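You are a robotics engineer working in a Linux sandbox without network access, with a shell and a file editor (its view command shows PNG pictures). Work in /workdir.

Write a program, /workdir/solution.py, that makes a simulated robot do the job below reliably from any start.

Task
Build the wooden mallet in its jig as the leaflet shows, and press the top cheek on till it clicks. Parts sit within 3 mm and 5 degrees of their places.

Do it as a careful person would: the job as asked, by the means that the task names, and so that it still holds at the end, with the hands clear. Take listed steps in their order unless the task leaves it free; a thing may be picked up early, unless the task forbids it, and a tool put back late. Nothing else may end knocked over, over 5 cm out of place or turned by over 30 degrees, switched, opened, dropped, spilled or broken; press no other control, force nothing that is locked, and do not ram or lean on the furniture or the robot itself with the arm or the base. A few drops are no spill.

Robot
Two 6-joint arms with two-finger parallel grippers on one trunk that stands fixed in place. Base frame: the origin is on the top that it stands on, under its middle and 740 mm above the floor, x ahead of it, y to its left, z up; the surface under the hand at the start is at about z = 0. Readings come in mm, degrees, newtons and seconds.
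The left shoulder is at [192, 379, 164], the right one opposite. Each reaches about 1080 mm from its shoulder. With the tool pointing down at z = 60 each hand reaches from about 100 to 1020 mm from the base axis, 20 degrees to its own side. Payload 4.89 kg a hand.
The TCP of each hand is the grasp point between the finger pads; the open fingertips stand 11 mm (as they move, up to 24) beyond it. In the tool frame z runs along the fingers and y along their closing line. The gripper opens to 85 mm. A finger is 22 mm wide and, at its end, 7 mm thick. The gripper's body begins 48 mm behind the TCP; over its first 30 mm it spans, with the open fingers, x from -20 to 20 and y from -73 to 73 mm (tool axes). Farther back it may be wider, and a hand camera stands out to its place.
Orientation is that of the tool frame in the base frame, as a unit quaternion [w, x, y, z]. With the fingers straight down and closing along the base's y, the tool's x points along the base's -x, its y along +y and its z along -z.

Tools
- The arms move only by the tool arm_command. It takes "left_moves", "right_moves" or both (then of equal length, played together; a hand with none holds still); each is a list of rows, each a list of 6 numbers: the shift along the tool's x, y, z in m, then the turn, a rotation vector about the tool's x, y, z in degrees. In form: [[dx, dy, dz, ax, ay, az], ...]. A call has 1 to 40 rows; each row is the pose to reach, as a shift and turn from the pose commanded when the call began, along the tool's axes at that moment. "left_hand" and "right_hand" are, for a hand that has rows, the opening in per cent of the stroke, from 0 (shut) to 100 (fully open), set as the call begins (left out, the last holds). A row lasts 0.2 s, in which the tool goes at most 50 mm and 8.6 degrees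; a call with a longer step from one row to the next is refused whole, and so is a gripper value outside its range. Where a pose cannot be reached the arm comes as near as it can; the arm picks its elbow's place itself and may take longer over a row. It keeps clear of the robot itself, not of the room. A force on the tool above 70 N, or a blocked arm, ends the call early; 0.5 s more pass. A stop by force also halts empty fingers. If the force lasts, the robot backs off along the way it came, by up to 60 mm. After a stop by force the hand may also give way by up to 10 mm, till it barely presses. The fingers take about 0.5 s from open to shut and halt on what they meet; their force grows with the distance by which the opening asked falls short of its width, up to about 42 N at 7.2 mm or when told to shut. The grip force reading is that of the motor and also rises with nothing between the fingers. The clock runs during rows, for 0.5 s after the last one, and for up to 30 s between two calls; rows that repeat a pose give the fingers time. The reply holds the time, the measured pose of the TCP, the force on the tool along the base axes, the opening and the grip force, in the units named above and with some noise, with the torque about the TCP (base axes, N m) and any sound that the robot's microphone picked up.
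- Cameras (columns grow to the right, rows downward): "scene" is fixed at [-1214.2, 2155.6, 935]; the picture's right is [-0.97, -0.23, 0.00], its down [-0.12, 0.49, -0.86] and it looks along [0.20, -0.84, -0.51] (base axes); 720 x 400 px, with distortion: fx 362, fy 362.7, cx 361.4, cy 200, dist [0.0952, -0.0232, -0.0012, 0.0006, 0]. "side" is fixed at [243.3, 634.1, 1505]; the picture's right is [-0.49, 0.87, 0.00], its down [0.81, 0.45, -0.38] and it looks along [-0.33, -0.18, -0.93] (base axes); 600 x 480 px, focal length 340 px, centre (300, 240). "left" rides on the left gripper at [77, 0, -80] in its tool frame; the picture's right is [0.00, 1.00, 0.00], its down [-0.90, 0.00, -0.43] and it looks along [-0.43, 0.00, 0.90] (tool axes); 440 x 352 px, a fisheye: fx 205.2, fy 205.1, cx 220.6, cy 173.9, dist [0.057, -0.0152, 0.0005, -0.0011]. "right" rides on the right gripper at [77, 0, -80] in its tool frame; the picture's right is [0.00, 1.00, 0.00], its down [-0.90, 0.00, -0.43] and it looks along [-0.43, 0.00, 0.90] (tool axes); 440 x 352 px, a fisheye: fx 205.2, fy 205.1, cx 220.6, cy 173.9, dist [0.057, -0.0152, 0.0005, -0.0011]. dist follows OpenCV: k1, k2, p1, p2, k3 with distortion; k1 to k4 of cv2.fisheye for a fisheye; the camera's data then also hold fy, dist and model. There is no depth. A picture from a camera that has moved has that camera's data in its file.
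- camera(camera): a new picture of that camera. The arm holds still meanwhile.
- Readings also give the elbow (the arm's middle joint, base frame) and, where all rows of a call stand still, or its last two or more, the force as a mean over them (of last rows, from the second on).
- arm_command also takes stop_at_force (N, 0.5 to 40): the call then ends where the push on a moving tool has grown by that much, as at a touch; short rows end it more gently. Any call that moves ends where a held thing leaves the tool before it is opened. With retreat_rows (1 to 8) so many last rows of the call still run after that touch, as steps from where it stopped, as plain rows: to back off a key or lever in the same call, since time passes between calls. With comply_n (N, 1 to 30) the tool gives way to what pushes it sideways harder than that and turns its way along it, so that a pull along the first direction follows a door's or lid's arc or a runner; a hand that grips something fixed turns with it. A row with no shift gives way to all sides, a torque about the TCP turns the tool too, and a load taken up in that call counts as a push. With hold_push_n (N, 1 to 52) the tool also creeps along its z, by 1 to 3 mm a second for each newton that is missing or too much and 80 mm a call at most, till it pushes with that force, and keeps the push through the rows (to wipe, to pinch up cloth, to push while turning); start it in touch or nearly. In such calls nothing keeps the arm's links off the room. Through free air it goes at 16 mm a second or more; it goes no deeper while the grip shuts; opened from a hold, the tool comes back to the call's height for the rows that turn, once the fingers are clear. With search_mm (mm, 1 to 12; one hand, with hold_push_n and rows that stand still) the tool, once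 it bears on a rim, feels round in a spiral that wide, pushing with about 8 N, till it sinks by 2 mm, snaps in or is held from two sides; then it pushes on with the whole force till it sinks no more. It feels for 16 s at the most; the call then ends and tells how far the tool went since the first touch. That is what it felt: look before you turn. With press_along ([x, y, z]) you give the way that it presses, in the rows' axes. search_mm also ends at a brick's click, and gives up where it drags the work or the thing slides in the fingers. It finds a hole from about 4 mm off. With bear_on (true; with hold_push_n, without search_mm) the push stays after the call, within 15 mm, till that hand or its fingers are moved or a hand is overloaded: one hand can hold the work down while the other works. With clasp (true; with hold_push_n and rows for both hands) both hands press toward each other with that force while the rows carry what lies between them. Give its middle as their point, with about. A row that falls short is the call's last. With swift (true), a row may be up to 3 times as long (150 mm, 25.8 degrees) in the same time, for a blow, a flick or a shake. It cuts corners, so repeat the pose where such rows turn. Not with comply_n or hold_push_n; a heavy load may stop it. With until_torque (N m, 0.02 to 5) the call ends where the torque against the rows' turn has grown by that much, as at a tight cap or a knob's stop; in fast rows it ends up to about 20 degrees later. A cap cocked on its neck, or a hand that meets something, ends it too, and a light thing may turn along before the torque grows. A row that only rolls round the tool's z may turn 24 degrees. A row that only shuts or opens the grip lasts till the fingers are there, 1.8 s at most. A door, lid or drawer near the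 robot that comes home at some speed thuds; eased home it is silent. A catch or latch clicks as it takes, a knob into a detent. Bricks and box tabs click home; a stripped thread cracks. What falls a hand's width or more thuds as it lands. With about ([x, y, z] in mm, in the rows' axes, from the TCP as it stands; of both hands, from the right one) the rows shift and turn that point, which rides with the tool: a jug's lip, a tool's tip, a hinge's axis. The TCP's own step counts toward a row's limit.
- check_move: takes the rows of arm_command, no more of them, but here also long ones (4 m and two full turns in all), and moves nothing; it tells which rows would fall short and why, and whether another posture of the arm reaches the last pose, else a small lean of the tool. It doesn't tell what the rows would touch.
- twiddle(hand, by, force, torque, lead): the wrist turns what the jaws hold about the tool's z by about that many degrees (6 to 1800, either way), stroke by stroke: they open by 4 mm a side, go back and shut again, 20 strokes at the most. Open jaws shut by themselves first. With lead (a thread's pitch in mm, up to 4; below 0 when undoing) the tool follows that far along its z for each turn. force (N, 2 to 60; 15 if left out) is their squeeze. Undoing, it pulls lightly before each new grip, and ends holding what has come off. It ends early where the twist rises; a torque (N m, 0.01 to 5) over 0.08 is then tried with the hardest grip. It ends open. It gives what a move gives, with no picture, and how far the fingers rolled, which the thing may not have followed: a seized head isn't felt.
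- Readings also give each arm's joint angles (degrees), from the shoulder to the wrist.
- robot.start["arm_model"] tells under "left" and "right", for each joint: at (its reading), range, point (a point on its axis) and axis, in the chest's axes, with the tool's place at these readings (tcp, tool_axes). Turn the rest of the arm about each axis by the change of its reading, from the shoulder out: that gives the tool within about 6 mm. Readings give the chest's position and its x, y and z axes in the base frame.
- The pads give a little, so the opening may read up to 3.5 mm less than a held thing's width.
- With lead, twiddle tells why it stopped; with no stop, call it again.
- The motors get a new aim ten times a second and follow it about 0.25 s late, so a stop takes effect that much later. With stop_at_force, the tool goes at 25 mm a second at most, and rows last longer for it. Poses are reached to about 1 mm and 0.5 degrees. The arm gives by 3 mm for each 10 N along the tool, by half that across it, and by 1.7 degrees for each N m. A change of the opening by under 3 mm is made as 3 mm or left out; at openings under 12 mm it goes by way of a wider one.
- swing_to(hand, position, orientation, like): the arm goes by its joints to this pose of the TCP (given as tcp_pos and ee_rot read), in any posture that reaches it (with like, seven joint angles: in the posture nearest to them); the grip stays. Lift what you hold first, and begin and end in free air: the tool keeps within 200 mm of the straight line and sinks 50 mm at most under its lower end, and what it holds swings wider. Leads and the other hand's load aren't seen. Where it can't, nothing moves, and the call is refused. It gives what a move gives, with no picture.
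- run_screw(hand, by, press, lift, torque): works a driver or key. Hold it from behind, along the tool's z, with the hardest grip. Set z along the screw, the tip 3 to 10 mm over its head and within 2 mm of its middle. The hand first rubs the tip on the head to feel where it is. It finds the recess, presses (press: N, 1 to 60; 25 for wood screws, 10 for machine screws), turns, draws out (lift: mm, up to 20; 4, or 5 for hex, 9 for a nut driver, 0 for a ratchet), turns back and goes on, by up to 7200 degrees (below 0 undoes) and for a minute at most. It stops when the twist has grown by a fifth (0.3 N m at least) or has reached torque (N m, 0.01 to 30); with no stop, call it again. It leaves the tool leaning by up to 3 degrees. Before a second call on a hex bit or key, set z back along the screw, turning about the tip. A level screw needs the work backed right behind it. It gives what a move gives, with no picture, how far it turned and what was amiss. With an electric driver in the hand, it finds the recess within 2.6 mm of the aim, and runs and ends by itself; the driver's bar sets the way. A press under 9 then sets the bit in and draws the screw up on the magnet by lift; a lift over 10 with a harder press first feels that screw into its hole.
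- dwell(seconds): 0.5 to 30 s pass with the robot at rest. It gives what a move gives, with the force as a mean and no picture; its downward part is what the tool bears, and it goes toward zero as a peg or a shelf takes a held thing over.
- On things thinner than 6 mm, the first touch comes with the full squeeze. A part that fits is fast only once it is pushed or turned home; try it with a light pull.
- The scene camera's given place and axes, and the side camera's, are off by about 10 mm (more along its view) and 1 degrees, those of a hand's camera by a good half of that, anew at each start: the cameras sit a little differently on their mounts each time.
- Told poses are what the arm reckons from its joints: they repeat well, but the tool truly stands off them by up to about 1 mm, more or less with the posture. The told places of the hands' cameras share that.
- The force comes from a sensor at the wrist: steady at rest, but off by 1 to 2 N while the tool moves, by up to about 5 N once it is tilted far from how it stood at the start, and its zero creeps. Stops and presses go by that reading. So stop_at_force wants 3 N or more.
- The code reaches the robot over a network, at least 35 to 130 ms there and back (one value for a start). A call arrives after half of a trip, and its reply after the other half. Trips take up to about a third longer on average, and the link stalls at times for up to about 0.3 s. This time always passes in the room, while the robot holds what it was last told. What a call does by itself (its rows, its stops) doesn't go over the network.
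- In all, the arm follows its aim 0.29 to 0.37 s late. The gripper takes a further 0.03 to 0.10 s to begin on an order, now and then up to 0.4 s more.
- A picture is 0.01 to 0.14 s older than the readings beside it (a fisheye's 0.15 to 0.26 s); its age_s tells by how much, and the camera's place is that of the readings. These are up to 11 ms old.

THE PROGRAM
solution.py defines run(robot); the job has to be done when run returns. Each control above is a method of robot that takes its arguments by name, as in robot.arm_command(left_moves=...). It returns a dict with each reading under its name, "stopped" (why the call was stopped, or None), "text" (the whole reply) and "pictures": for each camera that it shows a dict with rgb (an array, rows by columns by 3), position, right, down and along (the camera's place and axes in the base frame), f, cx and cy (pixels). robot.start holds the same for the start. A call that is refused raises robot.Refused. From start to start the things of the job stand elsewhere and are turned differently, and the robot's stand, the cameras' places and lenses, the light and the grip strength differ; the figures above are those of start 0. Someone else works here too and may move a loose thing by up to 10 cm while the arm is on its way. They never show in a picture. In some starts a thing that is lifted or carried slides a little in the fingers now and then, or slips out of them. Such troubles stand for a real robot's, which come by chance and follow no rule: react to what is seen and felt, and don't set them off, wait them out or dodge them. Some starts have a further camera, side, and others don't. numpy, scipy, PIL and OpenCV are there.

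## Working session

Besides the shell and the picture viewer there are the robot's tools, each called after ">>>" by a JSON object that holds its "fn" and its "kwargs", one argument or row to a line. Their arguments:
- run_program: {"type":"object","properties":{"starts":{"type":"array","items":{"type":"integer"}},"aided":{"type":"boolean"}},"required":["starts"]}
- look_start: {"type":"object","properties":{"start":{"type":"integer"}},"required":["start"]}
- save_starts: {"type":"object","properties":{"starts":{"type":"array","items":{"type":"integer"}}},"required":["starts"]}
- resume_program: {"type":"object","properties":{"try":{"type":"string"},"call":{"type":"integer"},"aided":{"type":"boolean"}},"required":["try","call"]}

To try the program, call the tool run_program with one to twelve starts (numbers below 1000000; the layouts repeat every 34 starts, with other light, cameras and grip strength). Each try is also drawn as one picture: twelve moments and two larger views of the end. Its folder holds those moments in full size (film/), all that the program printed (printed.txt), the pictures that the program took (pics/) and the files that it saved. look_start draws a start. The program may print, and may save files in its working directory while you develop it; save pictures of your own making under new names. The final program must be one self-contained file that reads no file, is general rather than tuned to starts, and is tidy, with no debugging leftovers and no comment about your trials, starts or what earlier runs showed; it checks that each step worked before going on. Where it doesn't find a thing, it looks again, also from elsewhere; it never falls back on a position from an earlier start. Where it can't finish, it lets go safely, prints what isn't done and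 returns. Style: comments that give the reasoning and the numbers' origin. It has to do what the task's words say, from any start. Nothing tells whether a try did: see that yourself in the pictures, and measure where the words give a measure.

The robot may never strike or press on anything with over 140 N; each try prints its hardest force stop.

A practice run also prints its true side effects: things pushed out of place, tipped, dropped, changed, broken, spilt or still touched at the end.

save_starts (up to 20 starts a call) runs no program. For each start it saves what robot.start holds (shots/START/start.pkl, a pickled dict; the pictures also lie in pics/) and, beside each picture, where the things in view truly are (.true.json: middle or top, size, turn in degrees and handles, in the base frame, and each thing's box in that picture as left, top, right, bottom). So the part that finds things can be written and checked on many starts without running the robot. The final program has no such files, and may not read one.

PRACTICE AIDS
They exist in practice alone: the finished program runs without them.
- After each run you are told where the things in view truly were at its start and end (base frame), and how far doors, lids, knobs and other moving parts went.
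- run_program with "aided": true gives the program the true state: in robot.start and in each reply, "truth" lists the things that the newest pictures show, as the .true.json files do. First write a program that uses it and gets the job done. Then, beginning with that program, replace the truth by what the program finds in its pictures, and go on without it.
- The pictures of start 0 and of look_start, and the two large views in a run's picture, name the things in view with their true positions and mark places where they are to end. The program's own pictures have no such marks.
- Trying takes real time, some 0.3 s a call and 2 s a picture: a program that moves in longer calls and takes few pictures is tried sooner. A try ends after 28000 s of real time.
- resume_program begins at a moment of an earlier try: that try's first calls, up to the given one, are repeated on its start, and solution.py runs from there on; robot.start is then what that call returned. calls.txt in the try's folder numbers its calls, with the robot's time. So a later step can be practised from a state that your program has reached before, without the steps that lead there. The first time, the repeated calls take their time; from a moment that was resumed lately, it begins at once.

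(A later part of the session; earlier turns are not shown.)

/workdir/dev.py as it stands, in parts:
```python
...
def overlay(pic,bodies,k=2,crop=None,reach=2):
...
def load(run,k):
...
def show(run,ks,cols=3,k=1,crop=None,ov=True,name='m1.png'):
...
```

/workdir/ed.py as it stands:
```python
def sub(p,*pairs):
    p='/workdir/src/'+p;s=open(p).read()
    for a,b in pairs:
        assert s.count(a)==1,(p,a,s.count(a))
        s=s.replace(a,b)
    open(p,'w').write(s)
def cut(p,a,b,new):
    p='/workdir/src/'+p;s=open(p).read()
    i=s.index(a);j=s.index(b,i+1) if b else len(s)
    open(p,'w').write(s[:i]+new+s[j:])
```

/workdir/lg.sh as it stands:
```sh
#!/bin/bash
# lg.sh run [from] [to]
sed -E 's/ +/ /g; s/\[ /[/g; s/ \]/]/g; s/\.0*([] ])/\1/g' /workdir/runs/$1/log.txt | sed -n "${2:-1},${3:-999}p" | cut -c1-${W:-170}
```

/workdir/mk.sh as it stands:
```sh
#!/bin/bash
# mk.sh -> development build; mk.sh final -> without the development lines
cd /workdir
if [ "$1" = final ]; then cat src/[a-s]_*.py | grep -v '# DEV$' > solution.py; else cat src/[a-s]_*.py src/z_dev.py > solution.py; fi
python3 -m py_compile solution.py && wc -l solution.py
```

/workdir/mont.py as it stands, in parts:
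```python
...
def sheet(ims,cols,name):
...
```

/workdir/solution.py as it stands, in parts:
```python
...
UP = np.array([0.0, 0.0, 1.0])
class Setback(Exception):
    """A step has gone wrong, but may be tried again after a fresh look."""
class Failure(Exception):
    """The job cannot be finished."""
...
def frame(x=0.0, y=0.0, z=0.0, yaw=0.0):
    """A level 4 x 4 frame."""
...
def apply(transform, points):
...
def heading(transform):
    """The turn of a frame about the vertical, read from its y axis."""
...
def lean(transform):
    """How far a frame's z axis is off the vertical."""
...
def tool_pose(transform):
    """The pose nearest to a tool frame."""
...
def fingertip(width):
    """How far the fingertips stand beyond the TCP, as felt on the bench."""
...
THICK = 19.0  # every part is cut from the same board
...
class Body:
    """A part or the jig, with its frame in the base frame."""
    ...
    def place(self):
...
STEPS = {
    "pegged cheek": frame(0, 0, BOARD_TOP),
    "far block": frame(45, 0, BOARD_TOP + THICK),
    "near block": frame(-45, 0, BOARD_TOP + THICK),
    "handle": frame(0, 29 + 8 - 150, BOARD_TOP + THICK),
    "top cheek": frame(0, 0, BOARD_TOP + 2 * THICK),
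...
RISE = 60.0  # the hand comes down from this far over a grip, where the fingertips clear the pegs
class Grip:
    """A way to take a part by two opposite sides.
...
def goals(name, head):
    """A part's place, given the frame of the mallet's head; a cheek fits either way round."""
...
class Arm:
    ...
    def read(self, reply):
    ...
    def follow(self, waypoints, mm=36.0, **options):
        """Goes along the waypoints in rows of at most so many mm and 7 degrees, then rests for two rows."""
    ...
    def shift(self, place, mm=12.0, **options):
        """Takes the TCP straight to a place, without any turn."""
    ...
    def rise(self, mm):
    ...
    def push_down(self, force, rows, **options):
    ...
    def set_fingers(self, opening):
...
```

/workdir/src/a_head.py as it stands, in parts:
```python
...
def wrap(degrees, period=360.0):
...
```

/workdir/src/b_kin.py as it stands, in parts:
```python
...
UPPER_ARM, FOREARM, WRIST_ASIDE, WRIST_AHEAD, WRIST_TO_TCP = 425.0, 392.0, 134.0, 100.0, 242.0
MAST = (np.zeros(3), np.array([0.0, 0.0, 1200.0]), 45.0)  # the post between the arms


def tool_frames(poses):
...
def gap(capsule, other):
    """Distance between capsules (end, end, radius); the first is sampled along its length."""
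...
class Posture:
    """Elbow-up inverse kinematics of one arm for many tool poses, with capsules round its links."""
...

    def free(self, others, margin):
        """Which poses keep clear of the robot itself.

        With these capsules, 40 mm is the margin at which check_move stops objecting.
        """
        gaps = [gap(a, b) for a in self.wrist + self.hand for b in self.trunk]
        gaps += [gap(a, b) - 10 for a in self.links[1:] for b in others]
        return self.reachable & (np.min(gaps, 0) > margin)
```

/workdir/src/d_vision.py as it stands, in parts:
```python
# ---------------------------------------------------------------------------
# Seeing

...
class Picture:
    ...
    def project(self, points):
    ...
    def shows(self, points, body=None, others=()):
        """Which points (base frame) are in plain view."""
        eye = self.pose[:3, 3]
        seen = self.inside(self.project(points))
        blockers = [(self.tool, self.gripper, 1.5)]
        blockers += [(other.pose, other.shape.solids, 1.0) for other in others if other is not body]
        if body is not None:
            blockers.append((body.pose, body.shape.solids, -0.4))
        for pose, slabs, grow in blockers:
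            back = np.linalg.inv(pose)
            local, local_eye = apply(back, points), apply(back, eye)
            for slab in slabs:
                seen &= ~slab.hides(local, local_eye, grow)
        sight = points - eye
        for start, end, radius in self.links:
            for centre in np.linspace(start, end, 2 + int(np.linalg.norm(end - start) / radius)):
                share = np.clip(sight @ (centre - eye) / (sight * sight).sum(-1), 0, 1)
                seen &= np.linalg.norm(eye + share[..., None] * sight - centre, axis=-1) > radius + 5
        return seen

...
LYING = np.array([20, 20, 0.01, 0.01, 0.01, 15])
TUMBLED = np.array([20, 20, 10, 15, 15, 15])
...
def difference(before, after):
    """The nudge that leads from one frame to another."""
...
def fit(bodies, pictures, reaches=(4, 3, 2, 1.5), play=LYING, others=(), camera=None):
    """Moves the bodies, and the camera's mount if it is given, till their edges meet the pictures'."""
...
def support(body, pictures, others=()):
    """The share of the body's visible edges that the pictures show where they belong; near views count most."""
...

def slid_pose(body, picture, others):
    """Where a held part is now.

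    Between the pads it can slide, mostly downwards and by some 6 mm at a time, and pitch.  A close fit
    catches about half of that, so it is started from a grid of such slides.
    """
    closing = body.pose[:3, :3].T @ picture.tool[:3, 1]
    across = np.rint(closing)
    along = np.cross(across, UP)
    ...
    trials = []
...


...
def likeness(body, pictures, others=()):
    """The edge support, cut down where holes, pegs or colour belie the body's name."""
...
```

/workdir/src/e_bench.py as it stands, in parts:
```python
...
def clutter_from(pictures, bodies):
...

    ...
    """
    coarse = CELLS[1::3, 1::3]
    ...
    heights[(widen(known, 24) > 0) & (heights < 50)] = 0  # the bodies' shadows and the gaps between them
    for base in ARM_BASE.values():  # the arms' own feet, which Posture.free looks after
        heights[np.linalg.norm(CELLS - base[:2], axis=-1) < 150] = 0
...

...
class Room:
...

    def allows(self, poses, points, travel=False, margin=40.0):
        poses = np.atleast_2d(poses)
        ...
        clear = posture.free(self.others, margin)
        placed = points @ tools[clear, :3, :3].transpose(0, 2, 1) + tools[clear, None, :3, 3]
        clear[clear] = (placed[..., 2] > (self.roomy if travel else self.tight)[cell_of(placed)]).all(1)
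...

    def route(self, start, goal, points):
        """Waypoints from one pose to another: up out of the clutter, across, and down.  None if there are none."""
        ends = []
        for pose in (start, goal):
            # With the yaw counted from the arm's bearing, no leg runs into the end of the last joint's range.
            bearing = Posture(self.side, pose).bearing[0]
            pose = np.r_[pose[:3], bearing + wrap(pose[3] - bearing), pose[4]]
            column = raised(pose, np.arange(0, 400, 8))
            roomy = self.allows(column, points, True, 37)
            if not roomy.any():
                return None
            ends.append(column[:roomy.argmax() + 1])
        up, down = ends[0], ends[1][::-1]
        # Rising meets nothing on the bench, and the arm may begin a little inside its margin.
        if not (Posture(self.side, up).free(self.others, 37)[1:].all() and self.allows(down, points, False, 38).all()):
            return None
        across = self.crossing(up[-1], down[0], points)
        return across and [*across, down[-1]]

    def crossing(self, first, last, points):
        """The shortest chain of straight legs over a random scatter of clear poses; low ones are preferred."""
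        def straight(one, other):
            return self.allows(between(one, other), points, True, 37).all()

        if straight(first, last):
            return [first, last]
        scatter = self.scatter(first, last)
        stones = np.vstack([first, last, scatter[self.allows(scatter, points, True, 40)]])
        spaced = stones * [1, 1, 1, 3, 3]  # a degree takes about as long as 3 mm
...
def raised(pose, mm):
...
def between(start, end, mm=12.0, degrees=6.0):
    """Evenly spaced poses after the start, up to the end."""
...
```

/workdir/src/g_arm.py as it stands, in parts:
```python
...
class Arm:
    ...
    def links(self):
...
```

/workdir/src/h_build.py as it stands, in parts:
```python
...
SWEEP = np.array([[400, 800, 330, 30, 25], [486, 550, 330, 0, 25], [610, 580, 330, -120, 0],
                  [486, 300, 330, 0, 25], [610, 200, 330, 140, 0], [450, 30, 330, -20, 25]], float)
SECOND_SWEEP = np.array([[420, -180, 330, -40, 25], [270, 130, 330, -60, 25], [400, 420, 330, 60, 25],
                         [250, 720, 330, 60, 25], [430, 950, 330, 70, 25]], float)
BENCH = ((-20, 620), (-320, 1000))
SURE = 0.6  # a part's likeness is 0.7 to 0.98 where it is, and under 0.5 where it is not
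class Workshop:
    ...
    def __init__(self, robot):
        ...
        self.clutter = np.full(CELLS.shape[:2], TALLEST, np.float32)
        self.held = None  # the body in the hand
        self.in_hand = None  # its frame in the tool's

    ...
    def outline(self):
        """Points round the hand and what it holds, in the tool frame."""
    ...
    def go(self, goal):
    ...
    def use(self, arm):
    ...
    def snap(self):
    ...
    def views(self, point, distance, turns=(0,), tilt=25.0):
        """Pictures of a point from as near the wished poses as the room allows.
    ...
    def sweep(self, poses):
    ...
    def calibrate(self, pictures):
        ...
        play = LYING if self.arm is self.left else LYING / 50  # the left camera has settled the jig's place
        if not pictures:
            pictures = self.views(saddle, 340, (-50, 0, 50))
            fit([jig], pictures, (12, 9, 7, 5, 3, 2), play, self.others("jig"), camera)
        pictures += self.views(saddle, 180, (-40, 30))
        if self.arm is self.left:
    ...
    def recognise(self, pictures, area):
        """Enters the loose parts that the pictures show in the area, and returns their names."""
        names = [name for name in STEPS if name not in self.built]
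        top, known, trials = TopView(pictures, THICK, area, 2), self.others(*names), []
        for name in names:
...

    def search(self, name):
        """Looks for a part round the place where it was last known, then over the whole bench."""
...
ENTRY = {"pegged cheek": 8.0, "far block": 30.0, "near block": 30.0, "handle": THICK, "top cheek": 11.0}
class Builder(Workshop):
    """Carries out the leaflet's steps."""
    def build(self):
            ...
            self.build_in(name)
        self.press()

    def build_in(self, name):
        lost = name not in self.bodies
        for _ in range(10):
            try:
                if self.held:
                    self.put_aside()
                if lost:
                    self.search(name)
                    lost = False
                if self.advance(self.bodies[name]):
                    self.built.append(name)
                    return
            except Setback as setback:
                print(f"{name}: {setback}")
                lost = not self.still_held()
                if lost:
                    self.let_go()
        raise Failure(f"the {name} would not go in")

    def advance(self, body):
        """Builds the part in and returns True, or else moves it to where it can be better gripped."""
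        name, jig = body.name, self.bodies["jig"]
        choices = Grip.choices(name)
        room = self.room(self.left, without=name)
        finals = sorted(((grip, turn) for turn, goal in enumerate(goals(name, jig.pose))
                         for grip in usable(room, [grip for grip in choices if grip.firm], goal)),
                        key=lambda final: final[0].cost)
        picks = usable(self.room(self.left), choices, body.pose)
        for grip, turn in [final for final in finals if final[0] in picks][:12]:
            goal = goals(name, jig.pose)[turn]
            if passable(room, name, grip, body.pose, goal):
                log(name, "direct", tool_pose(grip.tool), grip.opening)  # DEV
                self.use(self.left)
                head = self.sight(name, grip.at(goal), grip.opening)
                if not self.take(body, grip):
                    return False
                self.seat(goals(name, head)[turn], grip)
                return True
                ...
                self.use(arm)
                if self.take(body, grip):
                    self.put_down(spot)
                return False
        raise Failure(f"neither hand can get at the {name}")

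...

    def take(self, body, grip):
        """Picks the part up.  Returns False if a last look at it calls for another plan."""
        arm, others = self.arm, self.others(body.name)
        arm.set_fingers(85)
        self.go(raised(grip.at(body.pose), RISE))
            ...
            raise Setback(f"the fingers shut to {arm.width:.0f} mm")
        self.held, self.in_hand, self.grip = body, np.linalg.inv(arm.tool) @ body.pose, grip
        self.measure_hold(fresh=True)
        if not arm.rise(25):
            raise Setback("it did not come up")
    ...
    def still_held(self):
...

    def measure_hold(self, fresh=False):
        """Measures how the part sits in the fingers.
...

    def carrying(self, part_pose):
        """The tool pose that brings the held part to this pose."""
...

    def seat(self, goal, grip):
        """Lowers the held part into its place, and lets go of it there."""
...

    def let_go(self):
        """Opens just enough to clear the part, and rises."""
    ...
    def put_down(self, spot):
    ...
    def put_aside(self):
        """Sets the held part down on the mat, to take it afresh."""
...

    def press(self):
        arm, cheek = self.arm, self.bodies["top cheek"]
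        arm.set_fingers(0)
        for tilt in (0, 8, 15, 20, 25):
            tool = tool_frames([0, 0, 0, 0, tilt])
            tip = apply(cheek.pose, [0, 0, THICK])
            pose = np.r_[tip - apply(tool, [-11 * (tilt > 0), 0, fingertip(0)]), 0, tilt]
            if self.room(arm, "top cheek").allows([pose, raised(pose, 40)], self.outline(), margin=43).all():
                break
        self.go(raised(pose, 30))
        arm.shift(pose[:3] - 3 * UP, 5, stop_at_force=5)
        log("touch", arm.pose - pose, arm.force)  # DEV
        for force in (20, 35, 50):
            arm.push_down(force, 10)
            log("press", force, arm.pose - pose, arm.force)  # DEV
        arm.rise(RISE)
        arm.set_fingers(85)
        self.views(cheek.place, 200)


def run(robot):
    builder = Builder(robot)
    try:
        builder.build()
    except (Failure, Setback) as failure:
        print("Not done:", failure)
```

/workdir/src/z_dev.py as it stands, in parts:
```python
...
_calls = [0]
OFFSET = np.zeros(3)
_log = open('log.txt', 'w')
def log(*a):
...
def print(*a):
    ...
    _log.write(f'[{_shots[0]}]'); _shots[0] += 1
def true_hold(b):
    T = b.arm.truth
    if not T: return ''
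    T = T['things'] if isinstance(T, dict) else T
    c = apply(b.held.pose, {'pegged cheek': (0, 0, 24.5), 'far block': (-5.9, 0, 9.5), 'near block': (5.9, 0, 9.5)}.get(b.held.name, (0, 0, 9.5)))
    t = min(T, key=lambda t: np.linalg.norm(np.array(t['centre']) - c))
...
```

```bash
cd /workdir; cat > /tmp/e.py <<'EOF'
from ed import *
cut('b_kin.py','    def free(self, others, margin):',None,'''    def clearance(self, others):
        """How far each pose keeps from the robot itself; negative where it is out of reach."""
        gaps = [gap(a, b) for a in self.wrist + self.hand for b in self.trunk]
        gaps += [gap(a, b) - 10 for a in self.links[1:] for b in others]
        return np.where(self.reachable, np.min(gaps, 0), -100)
''')
sub('b_kin.py',('# the post between the arms\n','# the post between the arms\nMARGIN = 40.0  # the gap between these links\' capsules from which on check_move has no objection\n'))
cut('e_bench.py','    def allows(self, poses','        placed = points','''    def allows(self, poses, points, travel=False, margin=MARGIN):
        poses = np.atleast_2d(poses)
        posture, tools = Posture(self.side, poses), tool_frames(poses)
        clear = posture.clearance(self.others) > margin
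''')
cut('e_bench.py','    def route(self, start, goal, points):','        if straight(first, last):','''    def route(self, start, goal, points):
        """Waypoints from one pose to another: up out of the clutter, across, and down.  None if there are none."""
        # The arm may begin a little inside its margin.
        leeway = np.clip(Posture(self.side, start).clearance(self.others)[0] - 3, 15, MARGIN - 3)
        ends = []
        for pose, margin in ((start, leeway), (goal, MARGIN - 3)):
            # With the yaw counted from the arm's bearing, no leg runs into the end of the last joint's range.
            bearing = Posture(self.side, pose).bearing[0]
            column = raised(np.r_[pose[:3], bearing + wrap(pose[3] - bearing), pose[4]], np.arange(0, 400, 8))
            roomy = self.allows(column, points, True, margin)
            column = column[:roomy.argmax() + 1]
            if not roomy.any() or Posture(self.side, column).clearance(self.others).min() < margin:
                return None
            ends.append(column)
        up, down = ends
        # Rising meets nothing on the bench, but coming down may.
        across = self.allows(down, points, margin=0).all() and self.crossing(up[-1], down[-1], points, leeway)
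        return [*across, down[0]] if across else None

    def crossing(self, first, last, points, leeway):
        """The shortest chain of straight legs over a random scatter of clear poses; low ones are preferred."""
        def straight(one, other):
            poses = between(one, other)
            margin = np.minimum(MARGIN - 3, leeway + np.linalg.norm(poses - first, axis=1) / 8)
            return self.allows(poses, points, True, margin).all()

''')
sub('e_bench.py',('self.allows(scatter, points, True, 40)','self.allows(scatter, points, True)'),('which Posture.free looks after','which Posture looks after'))
EOF
./py /tmp/e.py; python3 t7.py; grep -n 'free(' src/*.py
```

```text
[400. 800. 330.  30.  25.] 3 0.1 []
[486. 550. 330.   0.  25.] 3 0.1 []
[ 610.  580.  330. -120.    0.] 4 0.3 [[493.0, 560.0, 306.0, -90.0, 1.0]]
[486. 300. 330.   0.  25.] 3 0.1 []
[610. 200. 330. 140.   0.] 4 0.2 [[573.0, 209.0, 334.0, 126.0, -0.0]]
[450.  30. 330. -20.  25.] 3 0.1 []
[ 420. -180.  330.  -40.   25.] None 0.0 
[270. 130. 330. -60.  25.] 3 0.1 []
[400. 420. 330.  60.  25.] 3 0.1 []
[250. 720. 330.  60.  25.] 4 0.2 [[272.0, 668.0, 293.0, 45.0, 27.0]]
[430. 950. 330.  70.  25.] 3 0.1 []
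[-250.  740.  400.  150.    0.] 5 0.4 [[271.0, 535.0, 178.0, 16.0, 20.0], [-168.0, 792.0, 392.0, 137.0, 4.0]]
[[349.   359.    83.    -5.    40.  ]
 [325.58 193.42 160.44  41.46  10.32]
 [106.   205.    84.    79.     8.  ]
 [106.   205.    84.    79.     8.  ]] 0.19916510581970215
fail left [ 586.55  -12.77  145.93 -166.13   -9.96] [594.86 773.94 199.89 163.31  21.71] 0.0
fail left [ 485.98 -177.81   83.1   -68.05   14.26] [374.05 831.17  62.63 131.64  37.94] 0.0
left 0.9666666666666667 0.12498751481374105 0.3616623878479004
right 1.0 0.0721241593360901 0.23934483528137207
src/t_survey.py:14:        ok=Posture(s.side,P).free([MAST])
```

```bash
cd /workdir; cat > /tmp/t.py <<'EOF'
from dev import *
show('010_start1',[16,22,28,35,41,42],3,1)
EOF
./py /tmp/t.py; for r in 010_start2 010_start3 010_start10; do grep -a -E 'left the|!!|>' runs/$r/log.txt | cut -c1-200 | head -20; echo; done
```

```text
    > 105.1 stopped in row 5 (left hand): the held thing left the tool; the commanded pose is now the measured one
!! far block: the arm did not get to its goal (stopped in row 5 (left hand): the held thing left the tool; the commanded pose is now the measured one)
    > 165.7 stopped in row 5 (left hand): the held thing left the tool; the commanded pose is now the measured one
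!! near block: it did not come up
    > 257.8 the left tool went since the first touch: [-0.7, 0.4, -2.0]
!! top cheek: there is no clear way
!! top cheek: there is no clear way
!! top cheek: there is no clear way
!! top cheek: there is no clear way
!! top cheek: there is no clear way
!! top cheek: there is no clear way
!! top cheek: there is no clear way
!! top cheek: there is no clear way
!! top cheek: there is no clear way
!! top cheek: there is no clear way
!! Not done: the top cheek would not go in

    > 126.1 the left tool went since the first touch: [-0.6, -1.0, -0.1]
    > 126.1 stopped in row 2 (left hand): it sank and bears again, or is held from two sides; the commanded pose is now the measured one
    > 148.7 the left tool went since the first touch: [-0.3, 0.5, -1.7]
    > 148.7 stopped in row 2 (left hand): it sank and bears again, or is held from two sides; the commanded pose is now the measured one
    > 175.9 the left tool went since the first touch: [-0.7, 0.6, -2.0]
!! pegged cheek: it does not go in
    > 241.3 stopped in row 5 (left hand): the held thing left the tool; the commanded pose is now the measured one
!! far block: it did not come up
    > 331.0 the left tool went since the first touch: [1.2, -0.8, -22.6]
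    > 331.0 stopped in row 2 (left hand): it sank and bears again, or is held from two sides; the commanded pose is now the measured one

    > 90.8 the left tool went since the first touch: [-0.7, -0.6, -0.5]
    > 90.8 stopped in row 2 (left hand): it sank and bears again, or is held from two sides; the commanded pose is now the measured one
!! pegged cheek: the arm did not get to its goal (None)
!! pegged cheek: it is not where it was
    > 164.7 the left tool went since the first touch: [0.0, -0.2, -2.9]
    > 180.8 the left tool went since the first touch: [-1.2, -0.2, -3.8]
    > 180.8 stopped in row 2 (left hand): it sank and bears again, or is held from two sides; the commanded pose is now the measured one
    > 196.9 the left tool went since the first touch: [0.0, -1.0, -3.5]
    > 196.9 stopped in row 2 (left hand): it sank and bears again, or is held from two sides; the commanded pose is now the measured one
!! pegged cheek: it does not go in
    > 235.9 the left tool went since the first touch: [-0.9, -1.4, 0.1]
    > 235.9 stopped in row 2 (left hand): it sank and bears again, or is held from two sides; the commanded pose is now the measured one
    > 249.4 the left tool went since the first touch: [-0.9, -1.4, 0.2]
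    > 249.4 stopped in row 2 (left hand): it sank and bears again, or is held from two sides; the commanded pose is now the measured one
    > 275.7 the left tool went since the first touch: [1.6, -2.3, -1.9]
!! pegged cheek: it does not go in
    > 324.7 the left tool went since the first touch: [-0.7, -1.3, -2.9]
    > 324.7 stopped in row 2 (left hand): it sank and bears again, or is held from two sides; the commanded pose is now the measured one
    > 343.5 the left tool went since the first touch: [-1.2, -0.7, -4.5]
    > 343.5 stopped in row 2 (left hand): it sank and bears again, or is held from two sides; the commanded pose is now the measured one
```

View /workdir/m1.png

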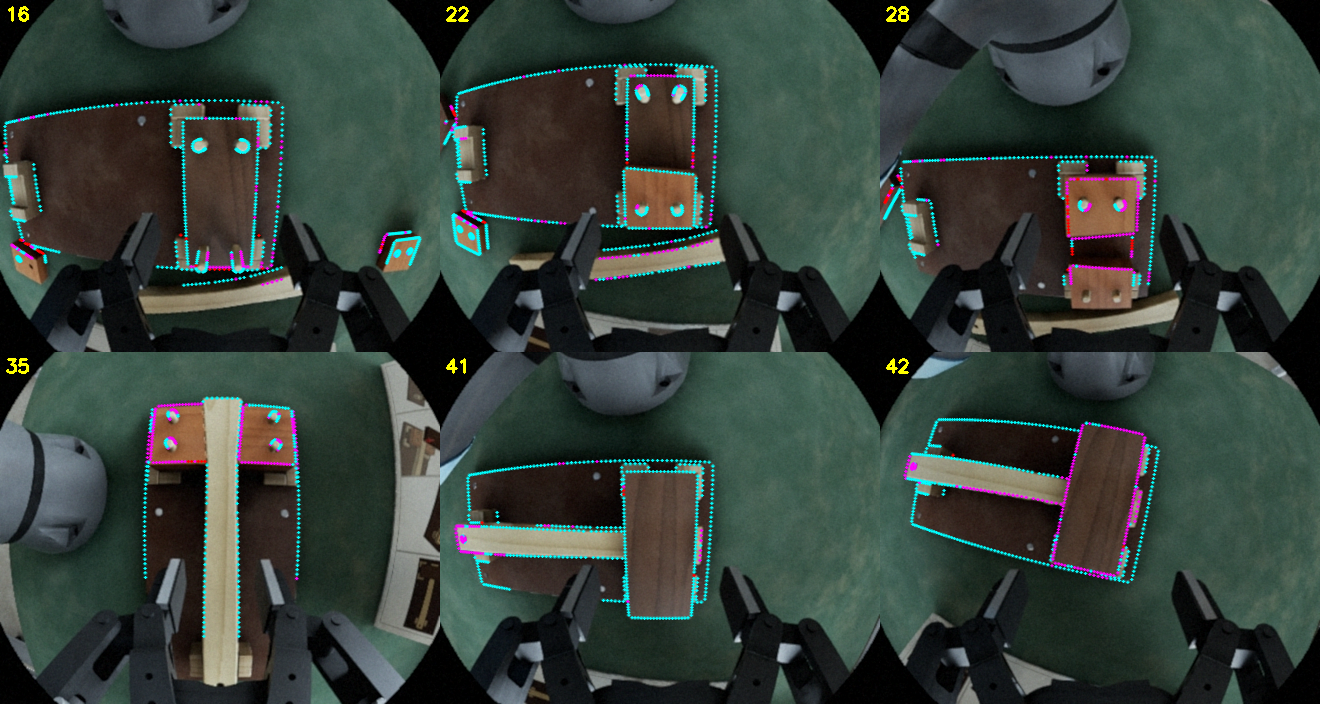

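```bash
cd /workdir; cat > /tmp/e.py <<'EOF'
from ed import *
sub('d_vision.py',('def slid_pose(body, picture, others):','''def anchor(picture, jig, others):
    """Takes the arm's own error, up to 1 mm, out of a picture's place, so that it agrees with others about the jig."""
    seen = Body("jig", jig.pose)
    fit([seen], [picture], (3, 2, 1.5), np.array([0.5, 0.5, 0.3, 0.05, 0.05, 0.1]), others)
    picture.told = jig.pose @ np.linalg.inv(seen.pose) @ picture.told
    return picture


def slid_pose(body, picture, others):'''))
cut('h_build.py','    def search(self, name):','# ---------------------------------------------------------------------------\n# The job','''    def close_views(self, point, distance, turns):
        pictures = self.views(point, distance, turns)
        if np.linalg.norm(point - self.bodies["jig"].place) < 350:
            for picture in pictures:
                anchor(picture, self.bodies["jig"], [self.bodies[name] for name in self.built])
        return pictures

    def find_again(self, name):
        """Finds a part anew: where it should be, else round about there, else anywhere on the bench."""
        self.arm.set_fingers(85)
        body = self.bodies.get(name)
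        if body:
            pictures = self.close_views(body.place, 260 if name == "handle" else 190, (-40, 40))
            others = self.others(name)
            fit([body], pictures, (4, 3, 2, 1.5), LYING if body.place[2] < 1 else TUMBLED, others)
            score = likeness(body, pictures, others)
            log("  again", score, len(pictures), body.place, heading(body.pose), lean(body.pose), true_body(self, body))  # DEV
            if score > SURE:
                return
            x, y, _ = self.bodies.pop(name).place
            pictures += self.close_views(np.array([x, y, 0]), 300, (-60, 0, 60))
            if name in self.recognise(pictures, ((x - 200, x + 200), (y - 200, y + 200))):
                return
        self.use(self.left)
        pictures = []
        for poses in (SWEEP, SECOND_SWEEP):
            pictures += self.sweep(poses)
            if name in self.recognise(pictures, BENCH):
                return
        raise Failure(f"the {name} is not to be seen")


''')
sub('h_build.py',('''        names = [name for name in STEPS if name not in self.built]
        top, known''','''        if not pictures:
            return []
        names = [name for name in STEPS if name not in self.built]
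        top, known'''),('[420, -180, 330, -40, 25]','[380, -60, 330, -70, 25]'))
cut('h_build.py','    def build_in(self, name):','    def advance(self, body):','''    def build_in(self, name):
        """Goes on till the part is seen in its place."""
        grips, unsure = Grip.choices(name), name not in self.bodies
        for _ in range(14):
            self.grip = self.grip if self.held else None
            try:
                if self.held:
                    self.put_aside()
                if unsure:
                    self.find_again(name)
                if self.in_place(name):
                    self.built.append(name)
                    return
                unsure = self.advance(self.bodies[name], sorted(grips, key=lambda grip: grip.cost))
            except Setback as setback:
                print(f"{name}: {setback}")
                unsure, slipped = True, self.held and not self.still_held()
                if self.grip and not slipped:
                    self.grip.cost += 2  # so that another one gets its turn
                if not self.still_held():
                    self.let_go()
        raise Failure(f"the {name} would not go in")

    def in_place(self, name):
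        """The task allows 3 mm and 5 degrees, of which the head's play in the jig takes 1.2 mm."""
        for goal in goals(name, self.bodies["jig"].pose):
            miss = difference(goal, self.bodies[name].pose)
            if np.linalg.norm(miss[:3]) < 20:  # DEV
                log("  in place?", miss)  # DEV
            if np.linalg.norm(miss[:2]) < 2.2 and abs(miss[2]) < 3 and abs(miss[3:]).max() < 3:
                self.bodies[name].pose = goal @ frame(*miss[:2], 0, miss[5])
                return True
        return False

''')
sub('h_build.py',('''    def advance(self, body):
        """Builds the part in and returns True, or else moves it to where it can be better gripped."""
        name, jig = body.name, self.bodies["jig"]
        choices = Grip.choices(name)
''','''    def advance(self, body, choices):
        """Builds the part in, or else moves it to where it can be better gripped.  Returns whether it was moved."""
        name, jig = body.name, self.bodies["jig"]
'''),
('''tool_pose(grip.tool), grip.opening)  # DEV
                self.use(self.left)
                head''','''tool_pose(grip.tool), grip.opening)  # DEV
                self.use(self.left)
                self.grip = grip
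                head'''),
('''                if not self.take(body, grip):
                    return False
                self.seat(goals(name, head)[turn], grip)''','''                if not self.take(body):
                    return False
                self.seat(goals(name, head)[turn])'''),
('''                if self.take(body, grip):
                    self.put_down(spot)
                return False
''','''                self.grip = grip
                if not self.take(body):
                    return False
                self.put_down(spot)
                return True
'''),
('''    def take(self, body, grip):''','''    def take(self, body):'''),
('''        arm, others = self.arm, self.others(body.name)
''','''        arm, grip, others = self.arm, self.grip, self.others(body.name)
'''),
('''        self.held, self.in_hand, self.grip = body, np.linalg.inv(arm.tool) @ body.pose, grip
        self.measure_hold(fresh=True)
''','''        self.held, self.in_hand = body, np.linalg.inv(arm.tool) @ body.pose
        # Shutting has drawn the part square and to the middle of the fingers.
        picture = self.snap()
        sideways = np.abs(np.rint(body.pose[:3, :3].T @ arm.tool[:3, 1]))
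        fit([body], [picture], (4, 3, 2, 1.5), np.r_[0.03 + 2 * sideways, 0.01, 0.01, 2], others)
        self.in_hand = np.linalg.inv(arm.tool) @ body.pose
        log("  fresh", support(body, [picture], others), true_body(self, body))  # DEV
'''),
('''        self.held = None  # the body in the hand
''','''        self.grip = None
        self.held = None  # the body in the hand
'''))
cut('h_build.py','    def measure_hold(self, fresh=False):','    def carrying(self','''    def measure_hold(self):
        """Checks that the part is still in the fingers, and enters it if it has slid there."""
        if not self.still_held():
            raise Setback("it slipped out of the fingers")
        picture, body, others = self.snap(), self.held, self.others(self.held.name)
        score, pose = slid_pose(body, picture, others)
        change = difference(body.pose, pose)
        # Smaller changes are the measurement's own scatter, which is wider for the long handle.
        scatter = 3.0 if body.name == "handle" else 2.0
        if score > 0.5 and abs(change).max() > scatter:
            body.pose, self.in_hand = pose, np.linalg.inv(self.arm.tool) @ pose
        log("  hold", score, change, "SLID" * bool(body.pose is pose), true_body(self, body))  # DEV

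''')
cut('h_build.py','    def seat(self, goal, grip):','    def let_go(self):','''    def seat(self, goal):
        """Lowers the held part into its place, and lets go of it there."""
        arm, body = self.arm, self.held
        entry = ENTRY[body.name]
        # The handle is tightest at its waist; the other parts are aimed by their middle.
        key = np.array([0, 84, 0] if body.name == "handle" else [0, 0, 0])

        def shortfall():
            return (arm.tool @ self.in_hand)[2, 3] - goal[2, 3]

        for _ in range(3):
            self.go(raised(self.carrying(goal), entry + 25))
            self.measure_hold()
            arm.follow([raised(self.carrying(goal), entry + 4)], 10, stop_at_force=8)
            self.measure_hold()
            arm.follow([raised(self.carrying(goal), entry + 4)], 10, stop_at_force=8)
            miss = apply(goal, key) - apply(arm.tool @ self.in_hand, key)
            home = arm.pose[:3] + miss * [1, 1, 0] - shortfall() * UP
            arm.shift(home + (entry + 1) * UP, stop_at_force=8)
            arm.shift(home - 5 * UP, 4, stop_at_force=12)
            log("  down", arm.pose[:3] - home, (arm.pose - self.carrying(goal))[3:])  # DEV
            if shortfall() > 2.5 and self.still_held():  # it rests on a rim, so the hand feels round for the way in
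                arm.push_down(12, 2, search_mm=3.5)
                log("  searched", arm.pose[:3] - home, arm.force)  # DEV
                arm.shift(np.r_[arm.pose[:2], home[2] - 5], 4, stop_at_force=12)
                log("  down", arm.pose[:3] - home)  # DEV
            if shortfall() > 2.5 or not self.still_held():
                self.measure_hold()  # or it hangs lower in the fingers than was thought
            if shortfall() < 3.5:
                self.let_go()
                body.pose = goal
                return
            arm.rise(entry + 8 - shortfall())
        raise Setback("it does not go in")

''')
cut('h_build.py','    def press(self):',None,'''    def press(self):
        """Presses the top cheek with the shut fingertips till it clicks: in its middle, then over the pegs."""
        arm, cheek = self.arm, self.bodies["top cheek"]
        arm.set_fingers(0)
        for along in (0, 30, -30, 0):
            spot = apply(cheek.pose, [along, 0, THICK])
            # As upright as the arm can come; when tilted, the fingertips press with a corner.
            poses = np.array([np.r_[spot - apply(tool_frames([0, 0, 0, 0, tilt]), [-11 * (tilt > 0), 0, fingertip(0)]),
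                                    0, tilt] for tilt in (0, 4, 8, 12, 16, 20, 25, 30)])
            room, points = self.room(arm, "top cheek"), self.outline()
            poses = poses[room.allows(poses, points, margin=43) & room.allows(raised(poses, RISE), points, margin=43)]
            if not len(poses):
                continue
            self.go(raised(poses[0], 30))
            arm.shift(poses[0, :3] - 4 * UP, 5, stop_at_force=5)
            log("touch", arm.pose - poses[0], arm.force)  # DEV
            for force in (30, 50):  # push fits take up to 45 N
                arm.push_down(force, 10)
                log("press", force, arm.pose - poses[0], arm.force)  # DEV
                if self.clicked():
                    break
            arm.rise(RISE)
            if self.clicked():
                return
        raise Failure("the top cheek has not clicked")

    def clicked(self):
        return any("snap" in sound or "click" in sound for sound in self.left.sounds)

    def inspect(self):
        """A last look at the two parts that are still in plain view."""
        for name in ("handle", "top cheek"):
            self.find_again(name)
            if not self.in_place(name):
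                raise Failure(f"the {name} is not in its place")

    def withdraw(self):
        """Sets down what the hand may still hold, and takes the hand clear."""
        if self.still_held():
            try:
                self.put_aside()
            except (Failure, Setback):
                self.arm.shift(self.arm.pose[:3] - (self.held.place[2] + 10) * UP, 5, stop_at_force=6)
        self.let_go()


def run(robot):
    builder = Builder(robot)
    try:
        builder.build()
        print("The mallet is built, and its top cheek has clicked.")
    except (Failure, Setback, robot.Refused) as failure:
        missing = [name for name in STEPS if name not in builder.built]
        print(f"Not done: {failure}.  Parts not built in: {', '.join(missing) or 'none'}.")
        builder.withdraw()
''')
sub('h_build.py',('''        self.press()

''','''        self.press()
        self.inspect()

'''))
s=open('/workdir/src/z_dev.py').read()
s=s.replace('OFFSET = np.zeros(3)\n','').replace('def true_hold(b):','def true_body(b, body):').replace('b.held.pose','body.pose').replace('b.held.name, (0, 0','body.name, (0, 0').replace("T = b.arm.truth","T = getattr(b.arm, 'truth', None)").replace('''f"true {(np.array(t['centre']) - c) @ body.pose[:3, :3]} tilt {t.get('tilt')}"''','''f"true {((np.array(t['centre']) - c) @ body.pose[:3, :3]).round(1)} tilt {t.get('tilt')}"''')
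open('/workdir/src/z_dev.py','w').write(s)
EOF
./py /tmp/e.py; ./mk.sh; grep -n 'true_hold\|OFFSET\|self.search' solution.py
```

```text
1479 solution.py
```

>>> {"fn": "run_program", "kwargs": {
  "starts": [2,3,10],
  "aided": true
}}

```text
start 2: the program ran to its end; ended at 527 s after 324 calls; force stops 0; side effects: none; picture: runs/011_start2/film.png
truly, at the start (base frame, mm): pegged mallet cheek middle [192.0, 716.0, 25.0], turned -94.0 degrees; mallet core block middle [424.0, 719.0, 10.0], turned -140.0 degrees; mallet core block middle [263.0, 217.0, 10.0], turned -64.0 degrees; mallet handle middle [403.0, 451.0, 9.0], turned -89.0 degrees; smooth mallet cheek middle [104.0, 203.0, 10.0], turned 169.0 degrees; new sanding sleeve middle [260.0, 75.0, 38.0], turned -90.0 degrees; mallet leaflet middle [563.0, 407.0, 133.0], turned -83.0 degrees; spindle knob middle [290.0, -245.0, 166.0], turned -90.0 degrees; drum washer middle [290.0, -245.0, 149.0], turned -90.0 degrees; worn sanding sleeve middle [290.0, -245.0, 106.0], turned -90.0 degrees; spindle sanding machine middle [291.0, -245.0, 85.0], turned -90.0 degrees; sander leaflet middle [599.0, -245.0, 133.0], turned -90.0 degrees
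truly, at the end (base frame, mm): pegged mallet cheek middle [272.0, 564.0, 37.0], turned -90.0 degrees; mallet core block middle [314.0, 626.0, 24.0], turned -134.0 degrees; mallet core block middle [263.0, 217.0, 10.0], turned -64.0 degrees; mallet handle middle [403.0, 451.0, 9.0], turned -89.0 degrees; smooth mallet cheek middle [104.0, 203.0, 10.0], turned 169.0 degrees; spindle knob middle [290.0, -245.0, 166.0], turned -90.0 degrees; drum washer middle [290.0, -245.0, 149.0], turned -90.0 degrees; worn sanding sleeve middle [290.0, -245.0, 106.0], turned -90.0 degrees; sander leaflet middle [599.0, -245.0, 133.0], turned -90.0 degrees; spindle sanding machine middle [291.0, -245.0, 85.0], turned -90.0 degrees
far block: it is not where it was
far block: the arm did not get to its goal (stopped in row 4 (left hand): the held thing left the tool; the commanded pose is now the measured one)
Not done: the far block is not to be seen.  Parts not built in: far block, near block, handle, top cheek.

start 3: the program ran to its end; ended at 846 s after 467 calls; force stops 0; side effects: none; picture: runs/011_start3/film.png
truly, at the start (base frame, mm): pegged mallet cheek middle [176.0, 697.0, 25.0], turned -111.0 degrees; mallet core block middle [454.0, 608.0, 10.0], turned -1.0 degrees; mallet core block middle [400.0, 80.0, 10.0], turned -118.0 degrees; mallet handle middle [410.0, 372.0, 9.0], turned -102.0 degrees; smooth mallet cheek middle [244.0, 93.0, 10.0], turned -100.0 degrees; new sanding sleeve middle [260.0, -25.0, 38.0], turned -90.0 degrees; mallet leaflet middle [624.0, 443.0, 133.0], turned -93.0 degrees
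truly, at the end (base frame, mm): pegged mallet cheek middle [271.0, 465.0, 37.0], turned -90.0 degrees; mallet core block middle [311.0, 464.0, 41.0], turned -90.0 degrees; mallet core block middle [232.0, 464.0, 41.0], turned -90.0 degrees; mallet handle middle [271.0, 351.0, 40.0], turned -90.0 degrees; smooth mallet cheek middle [244.0, 93.0, 10.0], turned -100.0 degrees; spindle knob middle [290.0, -345.0, 166.0], turned -90.0 degrees; drum washer middle [290.0, -345.0, 149.0], turned -90.0 degrees; worn sanding sleeve middle [290.0, -345.0, 106.0], turned -90.0 degrees; sander leaflet middle [599.0, -345.0, 133.0], turned -90.0 degrees; spindle sanding machine middle [291.0, -345.0, 85.0], turned -90.0 degrees; mallet leaflet middle [624.0, 443.0, 133.0], turned -93.0 degrees; new sanding sleeve middle [260.0, -25.0, 38.0], turned -90.0 degrees
far block: it is not where it was
handle: it did not come up
Not done: the handle would not go in.  Parts not built in: handle, top cheek.

start 10: the program ran to its end; ended at 812 s after 512 calls; force stops 0; side effects: none; picture: runs/011_start10/film.png
truly, at the start (base frame, mm): pegged mallet cheek middle [127.0, 694.0, 25.0], turned -118.0 degrees; mallet core block middle [282.0, 721.0, 10.0], turned 77.0 degrees; mallet core block middle [363.0, 216.0, 10.0], turned -117.0 degrees; mallet handle middle [398.0, 467.0, 9.0], turned -84.0 degrees; smooth mallet cheek middle [102.0, 252.0, 10.0], turned 132.0 degrees; mallet leaflet middle [584.0, 475.0, 133.0], turned -96.0 degrees; spindle knob middle [290.0, -245.0, 166.0], turned -90.0 degrees; new sanding sleeve middle [260.0, 75.0, 38.0], turned -90.0 degrees; drum washer middle [290.0, -245.0, 149.0], turned -90.0 degrees; sander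 leaflet middle [599.0, -245.0, 133.0], turned -90.0 degrees; worn sanding sleeve middle [290.0, -245.0, 106.0], turned -90.0 degrees; spindle sanding machine middle [291.0, -245.0, 85.0], turned -90.0 degrees
truly, at the end (base frame, mm): pegged mallet cheek middle [272.0, 565.0, 37.0], turned -90.0 degrees; mallet core block middle [312.0, 565.0, 41.0], turned -90.0 degrees; mallet core block middle [233.0, 565.0, 41.0], turned -90.0 degrees; mallet handle middle [272.0, 452.0, 40.0], turned -90.0 degrees; smooth mallet cheek middle [102.0, 252.0, 10.0], turned 132.0 degrees; spindle knob middle [290.0, -245.0, 166.0], turned -90.0 degrees; drum washer middle [290.0, -245.0, 149.0], turned -90.0 degrees; mallet leaflet middle [584.0, 475.0, 133.0], turned -96.0 degrees; worn sanding sleeve middle [290.0, -245.0, 106.0], turned -90.0 degrees; sander leaflet middle [599.0, -245.0, 133.0], turned -90.0 degrees; spindle sanding machine middle [291.0, -245.0, 85.0], turned -90.0 degrees; new sanding sleeve middle [260.0, 75.0, 38.0], turned -90.0 degrees
far block: it is not where it was
Not done: the handle would not go in.  Parts not built in: handle, top cheek.
```

```bash
cd /workdir; ./lg.sh 011_start2 8 60; echo; ./lg.sh 011_start3 1 70
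```

```text
pegged cheek direct [3.41 0 25.17 -0 15] 72.0
[11] mark jig 0.88 [272.03 565.42 -0] -0.02
[12] over 0.88 [-0.84 0.38 -0 0 0 0.24]
 gripped 0.1 [-0.5 -1.1 3.7] [-0.05 -0.29 0.94 -0.09 -0.05]
[13] fresh 0.76 true [0.2 -0.3 0.5] tilt 0
[14] hold 0.71 [-0.56 -0.05 -3.02 -0.12 0.1 0.06] SLID true [0.4 -0.1 2.8] tilt 0
[15] hold 0.81 [0.3 0.02 1.57 -0.02 -0.09 0.1] true [-0.1 -0.5 3.1] tilt 0
 down [0.08 -0.06 -3.34] [0 -0.02]
[16][17] again 0.86 2 [272.56 565.03 11.16] 0.03 0.2 true [-0.6 -0.1 1.3] tilt 0
 in place? [0.46 -0.17 -0.84 -0.21 -0.01 0.01]
far block direct [-1.19 0 25.17 -0 15] 72.0
[18] mark pegged cheek 0.86 [272.77 565.29 12] 0.01
[19] over 0.78 [-0.93 0.49 0 -0 -0 0.07]
 gripped 0.1 [-0.4 -0.6 1.2] [-0.14 -0.29 0.03 0.12 0.22]
[20] fresh 0.93 true [0.5 0.2 0.5] tilt 0
[21] hold 0.89 [-0.42 -0.04 -2.28 0 3.02 0.02] SLID true [0.4 0.3 0.6] tilt 3
[22] hold 0.88 [0.21 -0.21 -0.28 0.01 -0.06 0] true [0.4 -0.4 0.2] tilt 0
 down [-0.37 0.05 -0.11] [-0.14 -0.03]
[23][24] again 0.73 2 [316.39 565.11 31.27] -0.27 3.87 true [0.9 -0 -0.1] tilt 0
 in place? [-0.71 -0.11 0.27 0.58 3.83 -0.27]
far block direct [-1.19 0 25.17 -0 15] 72.0
[25] mark pegged cheek 0.85 [273.04 565.43 12] 0.07
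[26] over 0.53 [0.89 0.22 0 0 0 -0.05]
!! far block: it is not where it was
[27][28] again 0.71 2 [316.34 565.24 31.41] -0.33 4.45 true [0.9 -0.1 -0.3] tilt 0
 in place? [-0.77 0.02 0.41 1.05 4.32 -0.31]
far block direct [0.01 0 25.56 -0 20] 72.0
[29] mark pegged cheek 0.86 [273.05 565.56 12] 0.19
[30] over 0.69 [-0.94 0.3 0 -0 -0 0.13]
 gripped 0.1 [0.5 -0.6 1.1] [-0.23 0.14 -0.26 -0.05 0.17]
[31] fresh 0.45 true [1.8 -0.5 -0.3] tilt 0
[32] hold 0.76 [1.41 -0.58 -0.74 -0.07 -5.41 0.47] SLID true [0.9 0.1 0.4] tilt 4
[33] hold 0.84 [0.68 0.5 1.02 -0.06 -1.38 0.3] true [0.8 0.2 0.4] tilt 1
 down [0.12 0.28 29.04] [-0.18 -0.17]
 > 180.8 the left tool went since the first touch: [-0.8, -0.3, -29.8]
 > 180.8 stopped in row 2 (left hand): it sank and bears again, or is held from two sides; the commanded pose is now the measured one
 searched [-0.78 -0.12 -0.76] [0.5 -0.1 1.4]
 down [-0.68 -0.12 -0.76]
[34][35] again 0.72 2 [316.58 565.74 31.21] -0.36 4.29 true [0.6 0.4 -0.1] tilt 0
 in place? [-0.52 0.52 0.21 1.13 4.13 -0.34]
far block direct [0.01 0 25.56 -0 20] 72.0
[36] mark pegged cheek 0.84 [272.84 565.73 12] 0.08
[37] over 0.68 [-0.86 0.34 0 -0 -0 0.27]
 gripped 0.1 [0.7 -0.1 1.2] [0.12 0.23 0.44 0.07 -0.12]
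[38] fresh 0.4 true [1.5 0.3 -0.1] tilt 0
[39] hold 0.76 [2.21 0.05 -0.73 -0.09 -5.41 0.47] SLID true [0.6 0.3 0.9] tilt 4
[40] hold 0.82 [0.28 0.25 1.38 -0.03 -1.2 0.16] true [0.3 0.3 0.9] tilt 1
 down [-0.26 0.13 -1.01] [0.24 -0.11]
[41][42] again 0.73 2 [316.4 565.85 31.32] -0.03 4.24 true [0.8 0.4 -0.2] tilt 0
 in place? [-0.7 0.63 0.32 1.55 3.95 0.01]
far block direct [0.01 0 25.56 -0 20] 72.0
[43] mark pegged cheek 0.82 [272.8 565.58 12] 0.15
[44] over 0.67 [-0.91 0.39 0 -0 -0 0.35]

[0][1][2][3][4][5]jig [np.float64(0.63), np.float64(0.89), np.float64(0.32)]
 far block 0.93 [453.62 613.9 -0] 89.08
 pegged cheek 0.92 [176.79 696.9 -0] -20.55
 near block 0.92 [394.86 82.58 -0] -27.46
 top cheek 0.9 [243.47 92.59 -0] -9.43
 handle 0.84 [410.27 372.01 -0] -11.95
[6][7][8][9][10]calibrated 0.91 [272.02 465.2 -0] -0.05 [0.76 3.79 0.75 0.17 -0.11 0.32]
pegged cheek direct [3.41 0 25.17 -0 15] 72.0
[11] mark jig 0.9 [272.16 465.27 -0] -0.06
[12] over 0.87 [-0.49 0.09 -0 0 -0 -0.04]
 gripped 0.1 [1.2 0.3 1.5] [0.24 -0.26 0.84 0.01 0.07]
[13] fresh 0.68 true [-0.3 -0.3 0.5] tilt 0
[14] hold 0.76 [0.34 0.06 -1.97 -0.04 0.3 -0.21] true [-0.2 0.4 -0.6] tilt 0
[15] hold 0.81 [0.35 -0.04 -0.9 -0.03 -0.33 -0.06] true [-0.2 -0 0.2] tilt 0
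 down [-0.31 0.33 0.09] [-0.1 -0]
[16][17] again 0.89 2 [271.88 465.07 11.14] -0.19 0.13 true [0.1 -0.1 1.4] tilt 0
 in place? [-0.13 -0.12 -0.86 -0.09 0.09 -0.14]
far block direct [-1.19 0 25.17 -0 15] 72.0
[18] mark pegged cheek 0.88 [272.24 465.34 12] -0.19
[19] over 0.01 [0 1.77 -0 -0 0 1.92]
!! far block: it is not where it was
[20][21] again 0.01 2 [453.01 612.62 -0] 90.72 0 true [4.4 89 0.5] tilt 0
[22][23][24] far block 0.91 [363.87 615.79 0] 87.28
 handle 0.75 [410.98 376.72 0] -12.05
far block direct [0.01 0 25.56 -0 20] 72.0
[25] mark pegged cheek 0.92 [272.12 465.15 12] -0.19
[26] over 0.95 [0.09 -0.22 0 -0 -0 0.18]
 gripped 0.1 [0.8 0.2 0] [0.4 -0.58 0.54 0.25 0.2]
[27] fresh 0.88 true [0 0.1 0.5] tilt 0
[28] hold 0.94 [-0.17 -0.09 0.09 0.03 0.02 -0.2] true [-0.1 0.2 0.2] tilt 0
[29] hold 0.93 [-0.08 -0.29 0.06 0.05 -0.08 -0.26] true [-0.1 0 -0.1] tilt 0
 down [-0.03 0.27 0.11] [-0.41 -0.17]
[30][31] again 0.74 2 [316.97 464.71 31.56] -0.61 1.71 true [0.6 0.2 -0.2] tilt 0
 in place? [-0.04 -0.44 0.56 -0.27 1.69 -0.57]
near block direct [9.21 0 25.56 -0 20] 72.0
[32] mark pegged cheek 0.86 [272.64 465.29 12] 0.12
[33] over 0.93 [0.15 0.46 0 -0 -0 -0.58]
 gripped 0.1 [1.1 0.1 2.5] [-0.05 -0.09 0.64 -0.08 -0.12]
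[34] fresh 0.93 true [-0.3 -0.3 0.5] tilt 180
[35] hold 0.95 [0.13 0.01 0.39 0.01 -0.13 0.02] true [0.1 0.2 0.3] tilt 180
[36] hold 0.94 [0.17 0.05 0.42 0.01 -0.27 0.05] true [-0.1 0.3 0.3] tilt 180
 down [-0.03 -0.22 -0.17] [-0.16 0.16]
[37][38] again 0.76 2 [227.75 464.91 31.46] -0.08 1.09 true [-0.5 0.2 -0] tilt 180
 in place? [0.73 -0.32 0.46 0.58 -0.92 -0.03]
handle direct [-0 -7.47 29.35 -90 25] 42.05
[39][40] mark far block 0.98 [317.65 464.85 31] -0.51
 mark near block 0.96 [227.45 464.99 31] -0.06
[41] over 0.75 [0.16 -5.25 0 0 -0 0.07]
handle direct [-0 -7.47 29.35 -90 25] 42.05
[42][43] mark far block 0.98 [317.81 464.94 31] -0.51
 mark near block 0.95 [227.6 465.1 31] -0.06
[44] over 0.75 [0.18 -0.43 0 0 -0 -0.04]
 gripped 0.85 [-0.6 -0.2 0.6] [0.03 -0.19 0.35 0.01 0.11]
[45] fresh 0.92 true [0.5 1.1 -0.5] tilt 0
[46] hold 0.98 [-0.19 -0.38 -0.98 0.54 -0.01 -0.06] true [-0.6 0.9 -0.3] tilt 0
[47] hold 0.97 [0.11 -0.31 -0.7 0.99 0 -0.06] true [-0.4 0.7 -0.3] tilt 0
 down [0.4 -0.23 0.09] [0.12 -0.04]
[48][49] again 0.86 2 [271.86 353.06 30.5] 0.26 4.01 true [0.5 -0.1 0.1] tilt 0
 in place? [-0.06 0.86 -0.49 -0.4 3.99 0.29]
handle direct [-0 -7.47 29.35 -90 25] 42.05
[50][51] mark far block 0.92 [317.4 464.93 31] -0.52
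 mark near block 0.94 [226.96 465.06 31] -0.02
[52] over 0.76 [-0.06 -0.84 0 0 -0 -0.14]
 gripped 0.85 [-3.3 0.2 0.5] [-0.46 0.25 -0.23 0.2 -0.02]
[53] fresh 0.91 true [1 0.7 0.1] tilt 0
[54] hold 0.96 [-0.08 -4.58 -1.77 0.36 -0 -0.01] SLID true [0.9 1.5 0.1] tilt 0
[55] hold 0.97 [0.24 -0.39 0.01 0.06 0 -0.02] true [0.5 1.2 0.3] tilt 0
 down [0.62 0.12 -0.46] [-0.12 -0.21]
[56][57] again 0.88 2 [272.16 353.94 30.47] -0.06 3.92 true [0.2 0 0.1] tilt 0
 in place? [0.24 1.75 -0.53 -0.19 3.92 -0.02]
```

```bash
cd /workdir; cat > /tmp/t.py <<'EOF'
from dev import *
def crop(p,B,b,k=4,r=52,ov=True):
    u=p.project(apply(b.pose,[0,0,10])).astype(int);x,y=np.clip(u[0]-r,0,440-2*r),np.clip(u[1]-r,0,352-2*r)
    return overlay(p,list(B.values()) if ov else [],k,(x,y,x+2*r,y+2*r))
ims=[]
for k in (23,24):
    p,B=load('011_start2',k);anchor(p,B['jig'],[B['pegged cheek']]);b=B['far block']
    fit([b],[p],(4,3,2,1.5),LYING,[x for x in B.values() if x is not b]);print(support(b,[p],B.values()),b.place)
    ims+=[crop(p,B,b),crop(p,B,b,ov=False)]
for k in (14,):
    p,B=load('011_start2',k);b=B['pegged cheek']
    ims+=[overlay(p,[b],4,(168,60,272,164)),overlay(p,[],4,(168,60,272,164))]
sheet(ims,3,'m1.png')
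EOF
./py /tmp/t.py
```

```text
0.8058161483381369 [317.18 564.87  31.  ]
0.9373690948919574 [317.29 565.    31.  ]
```

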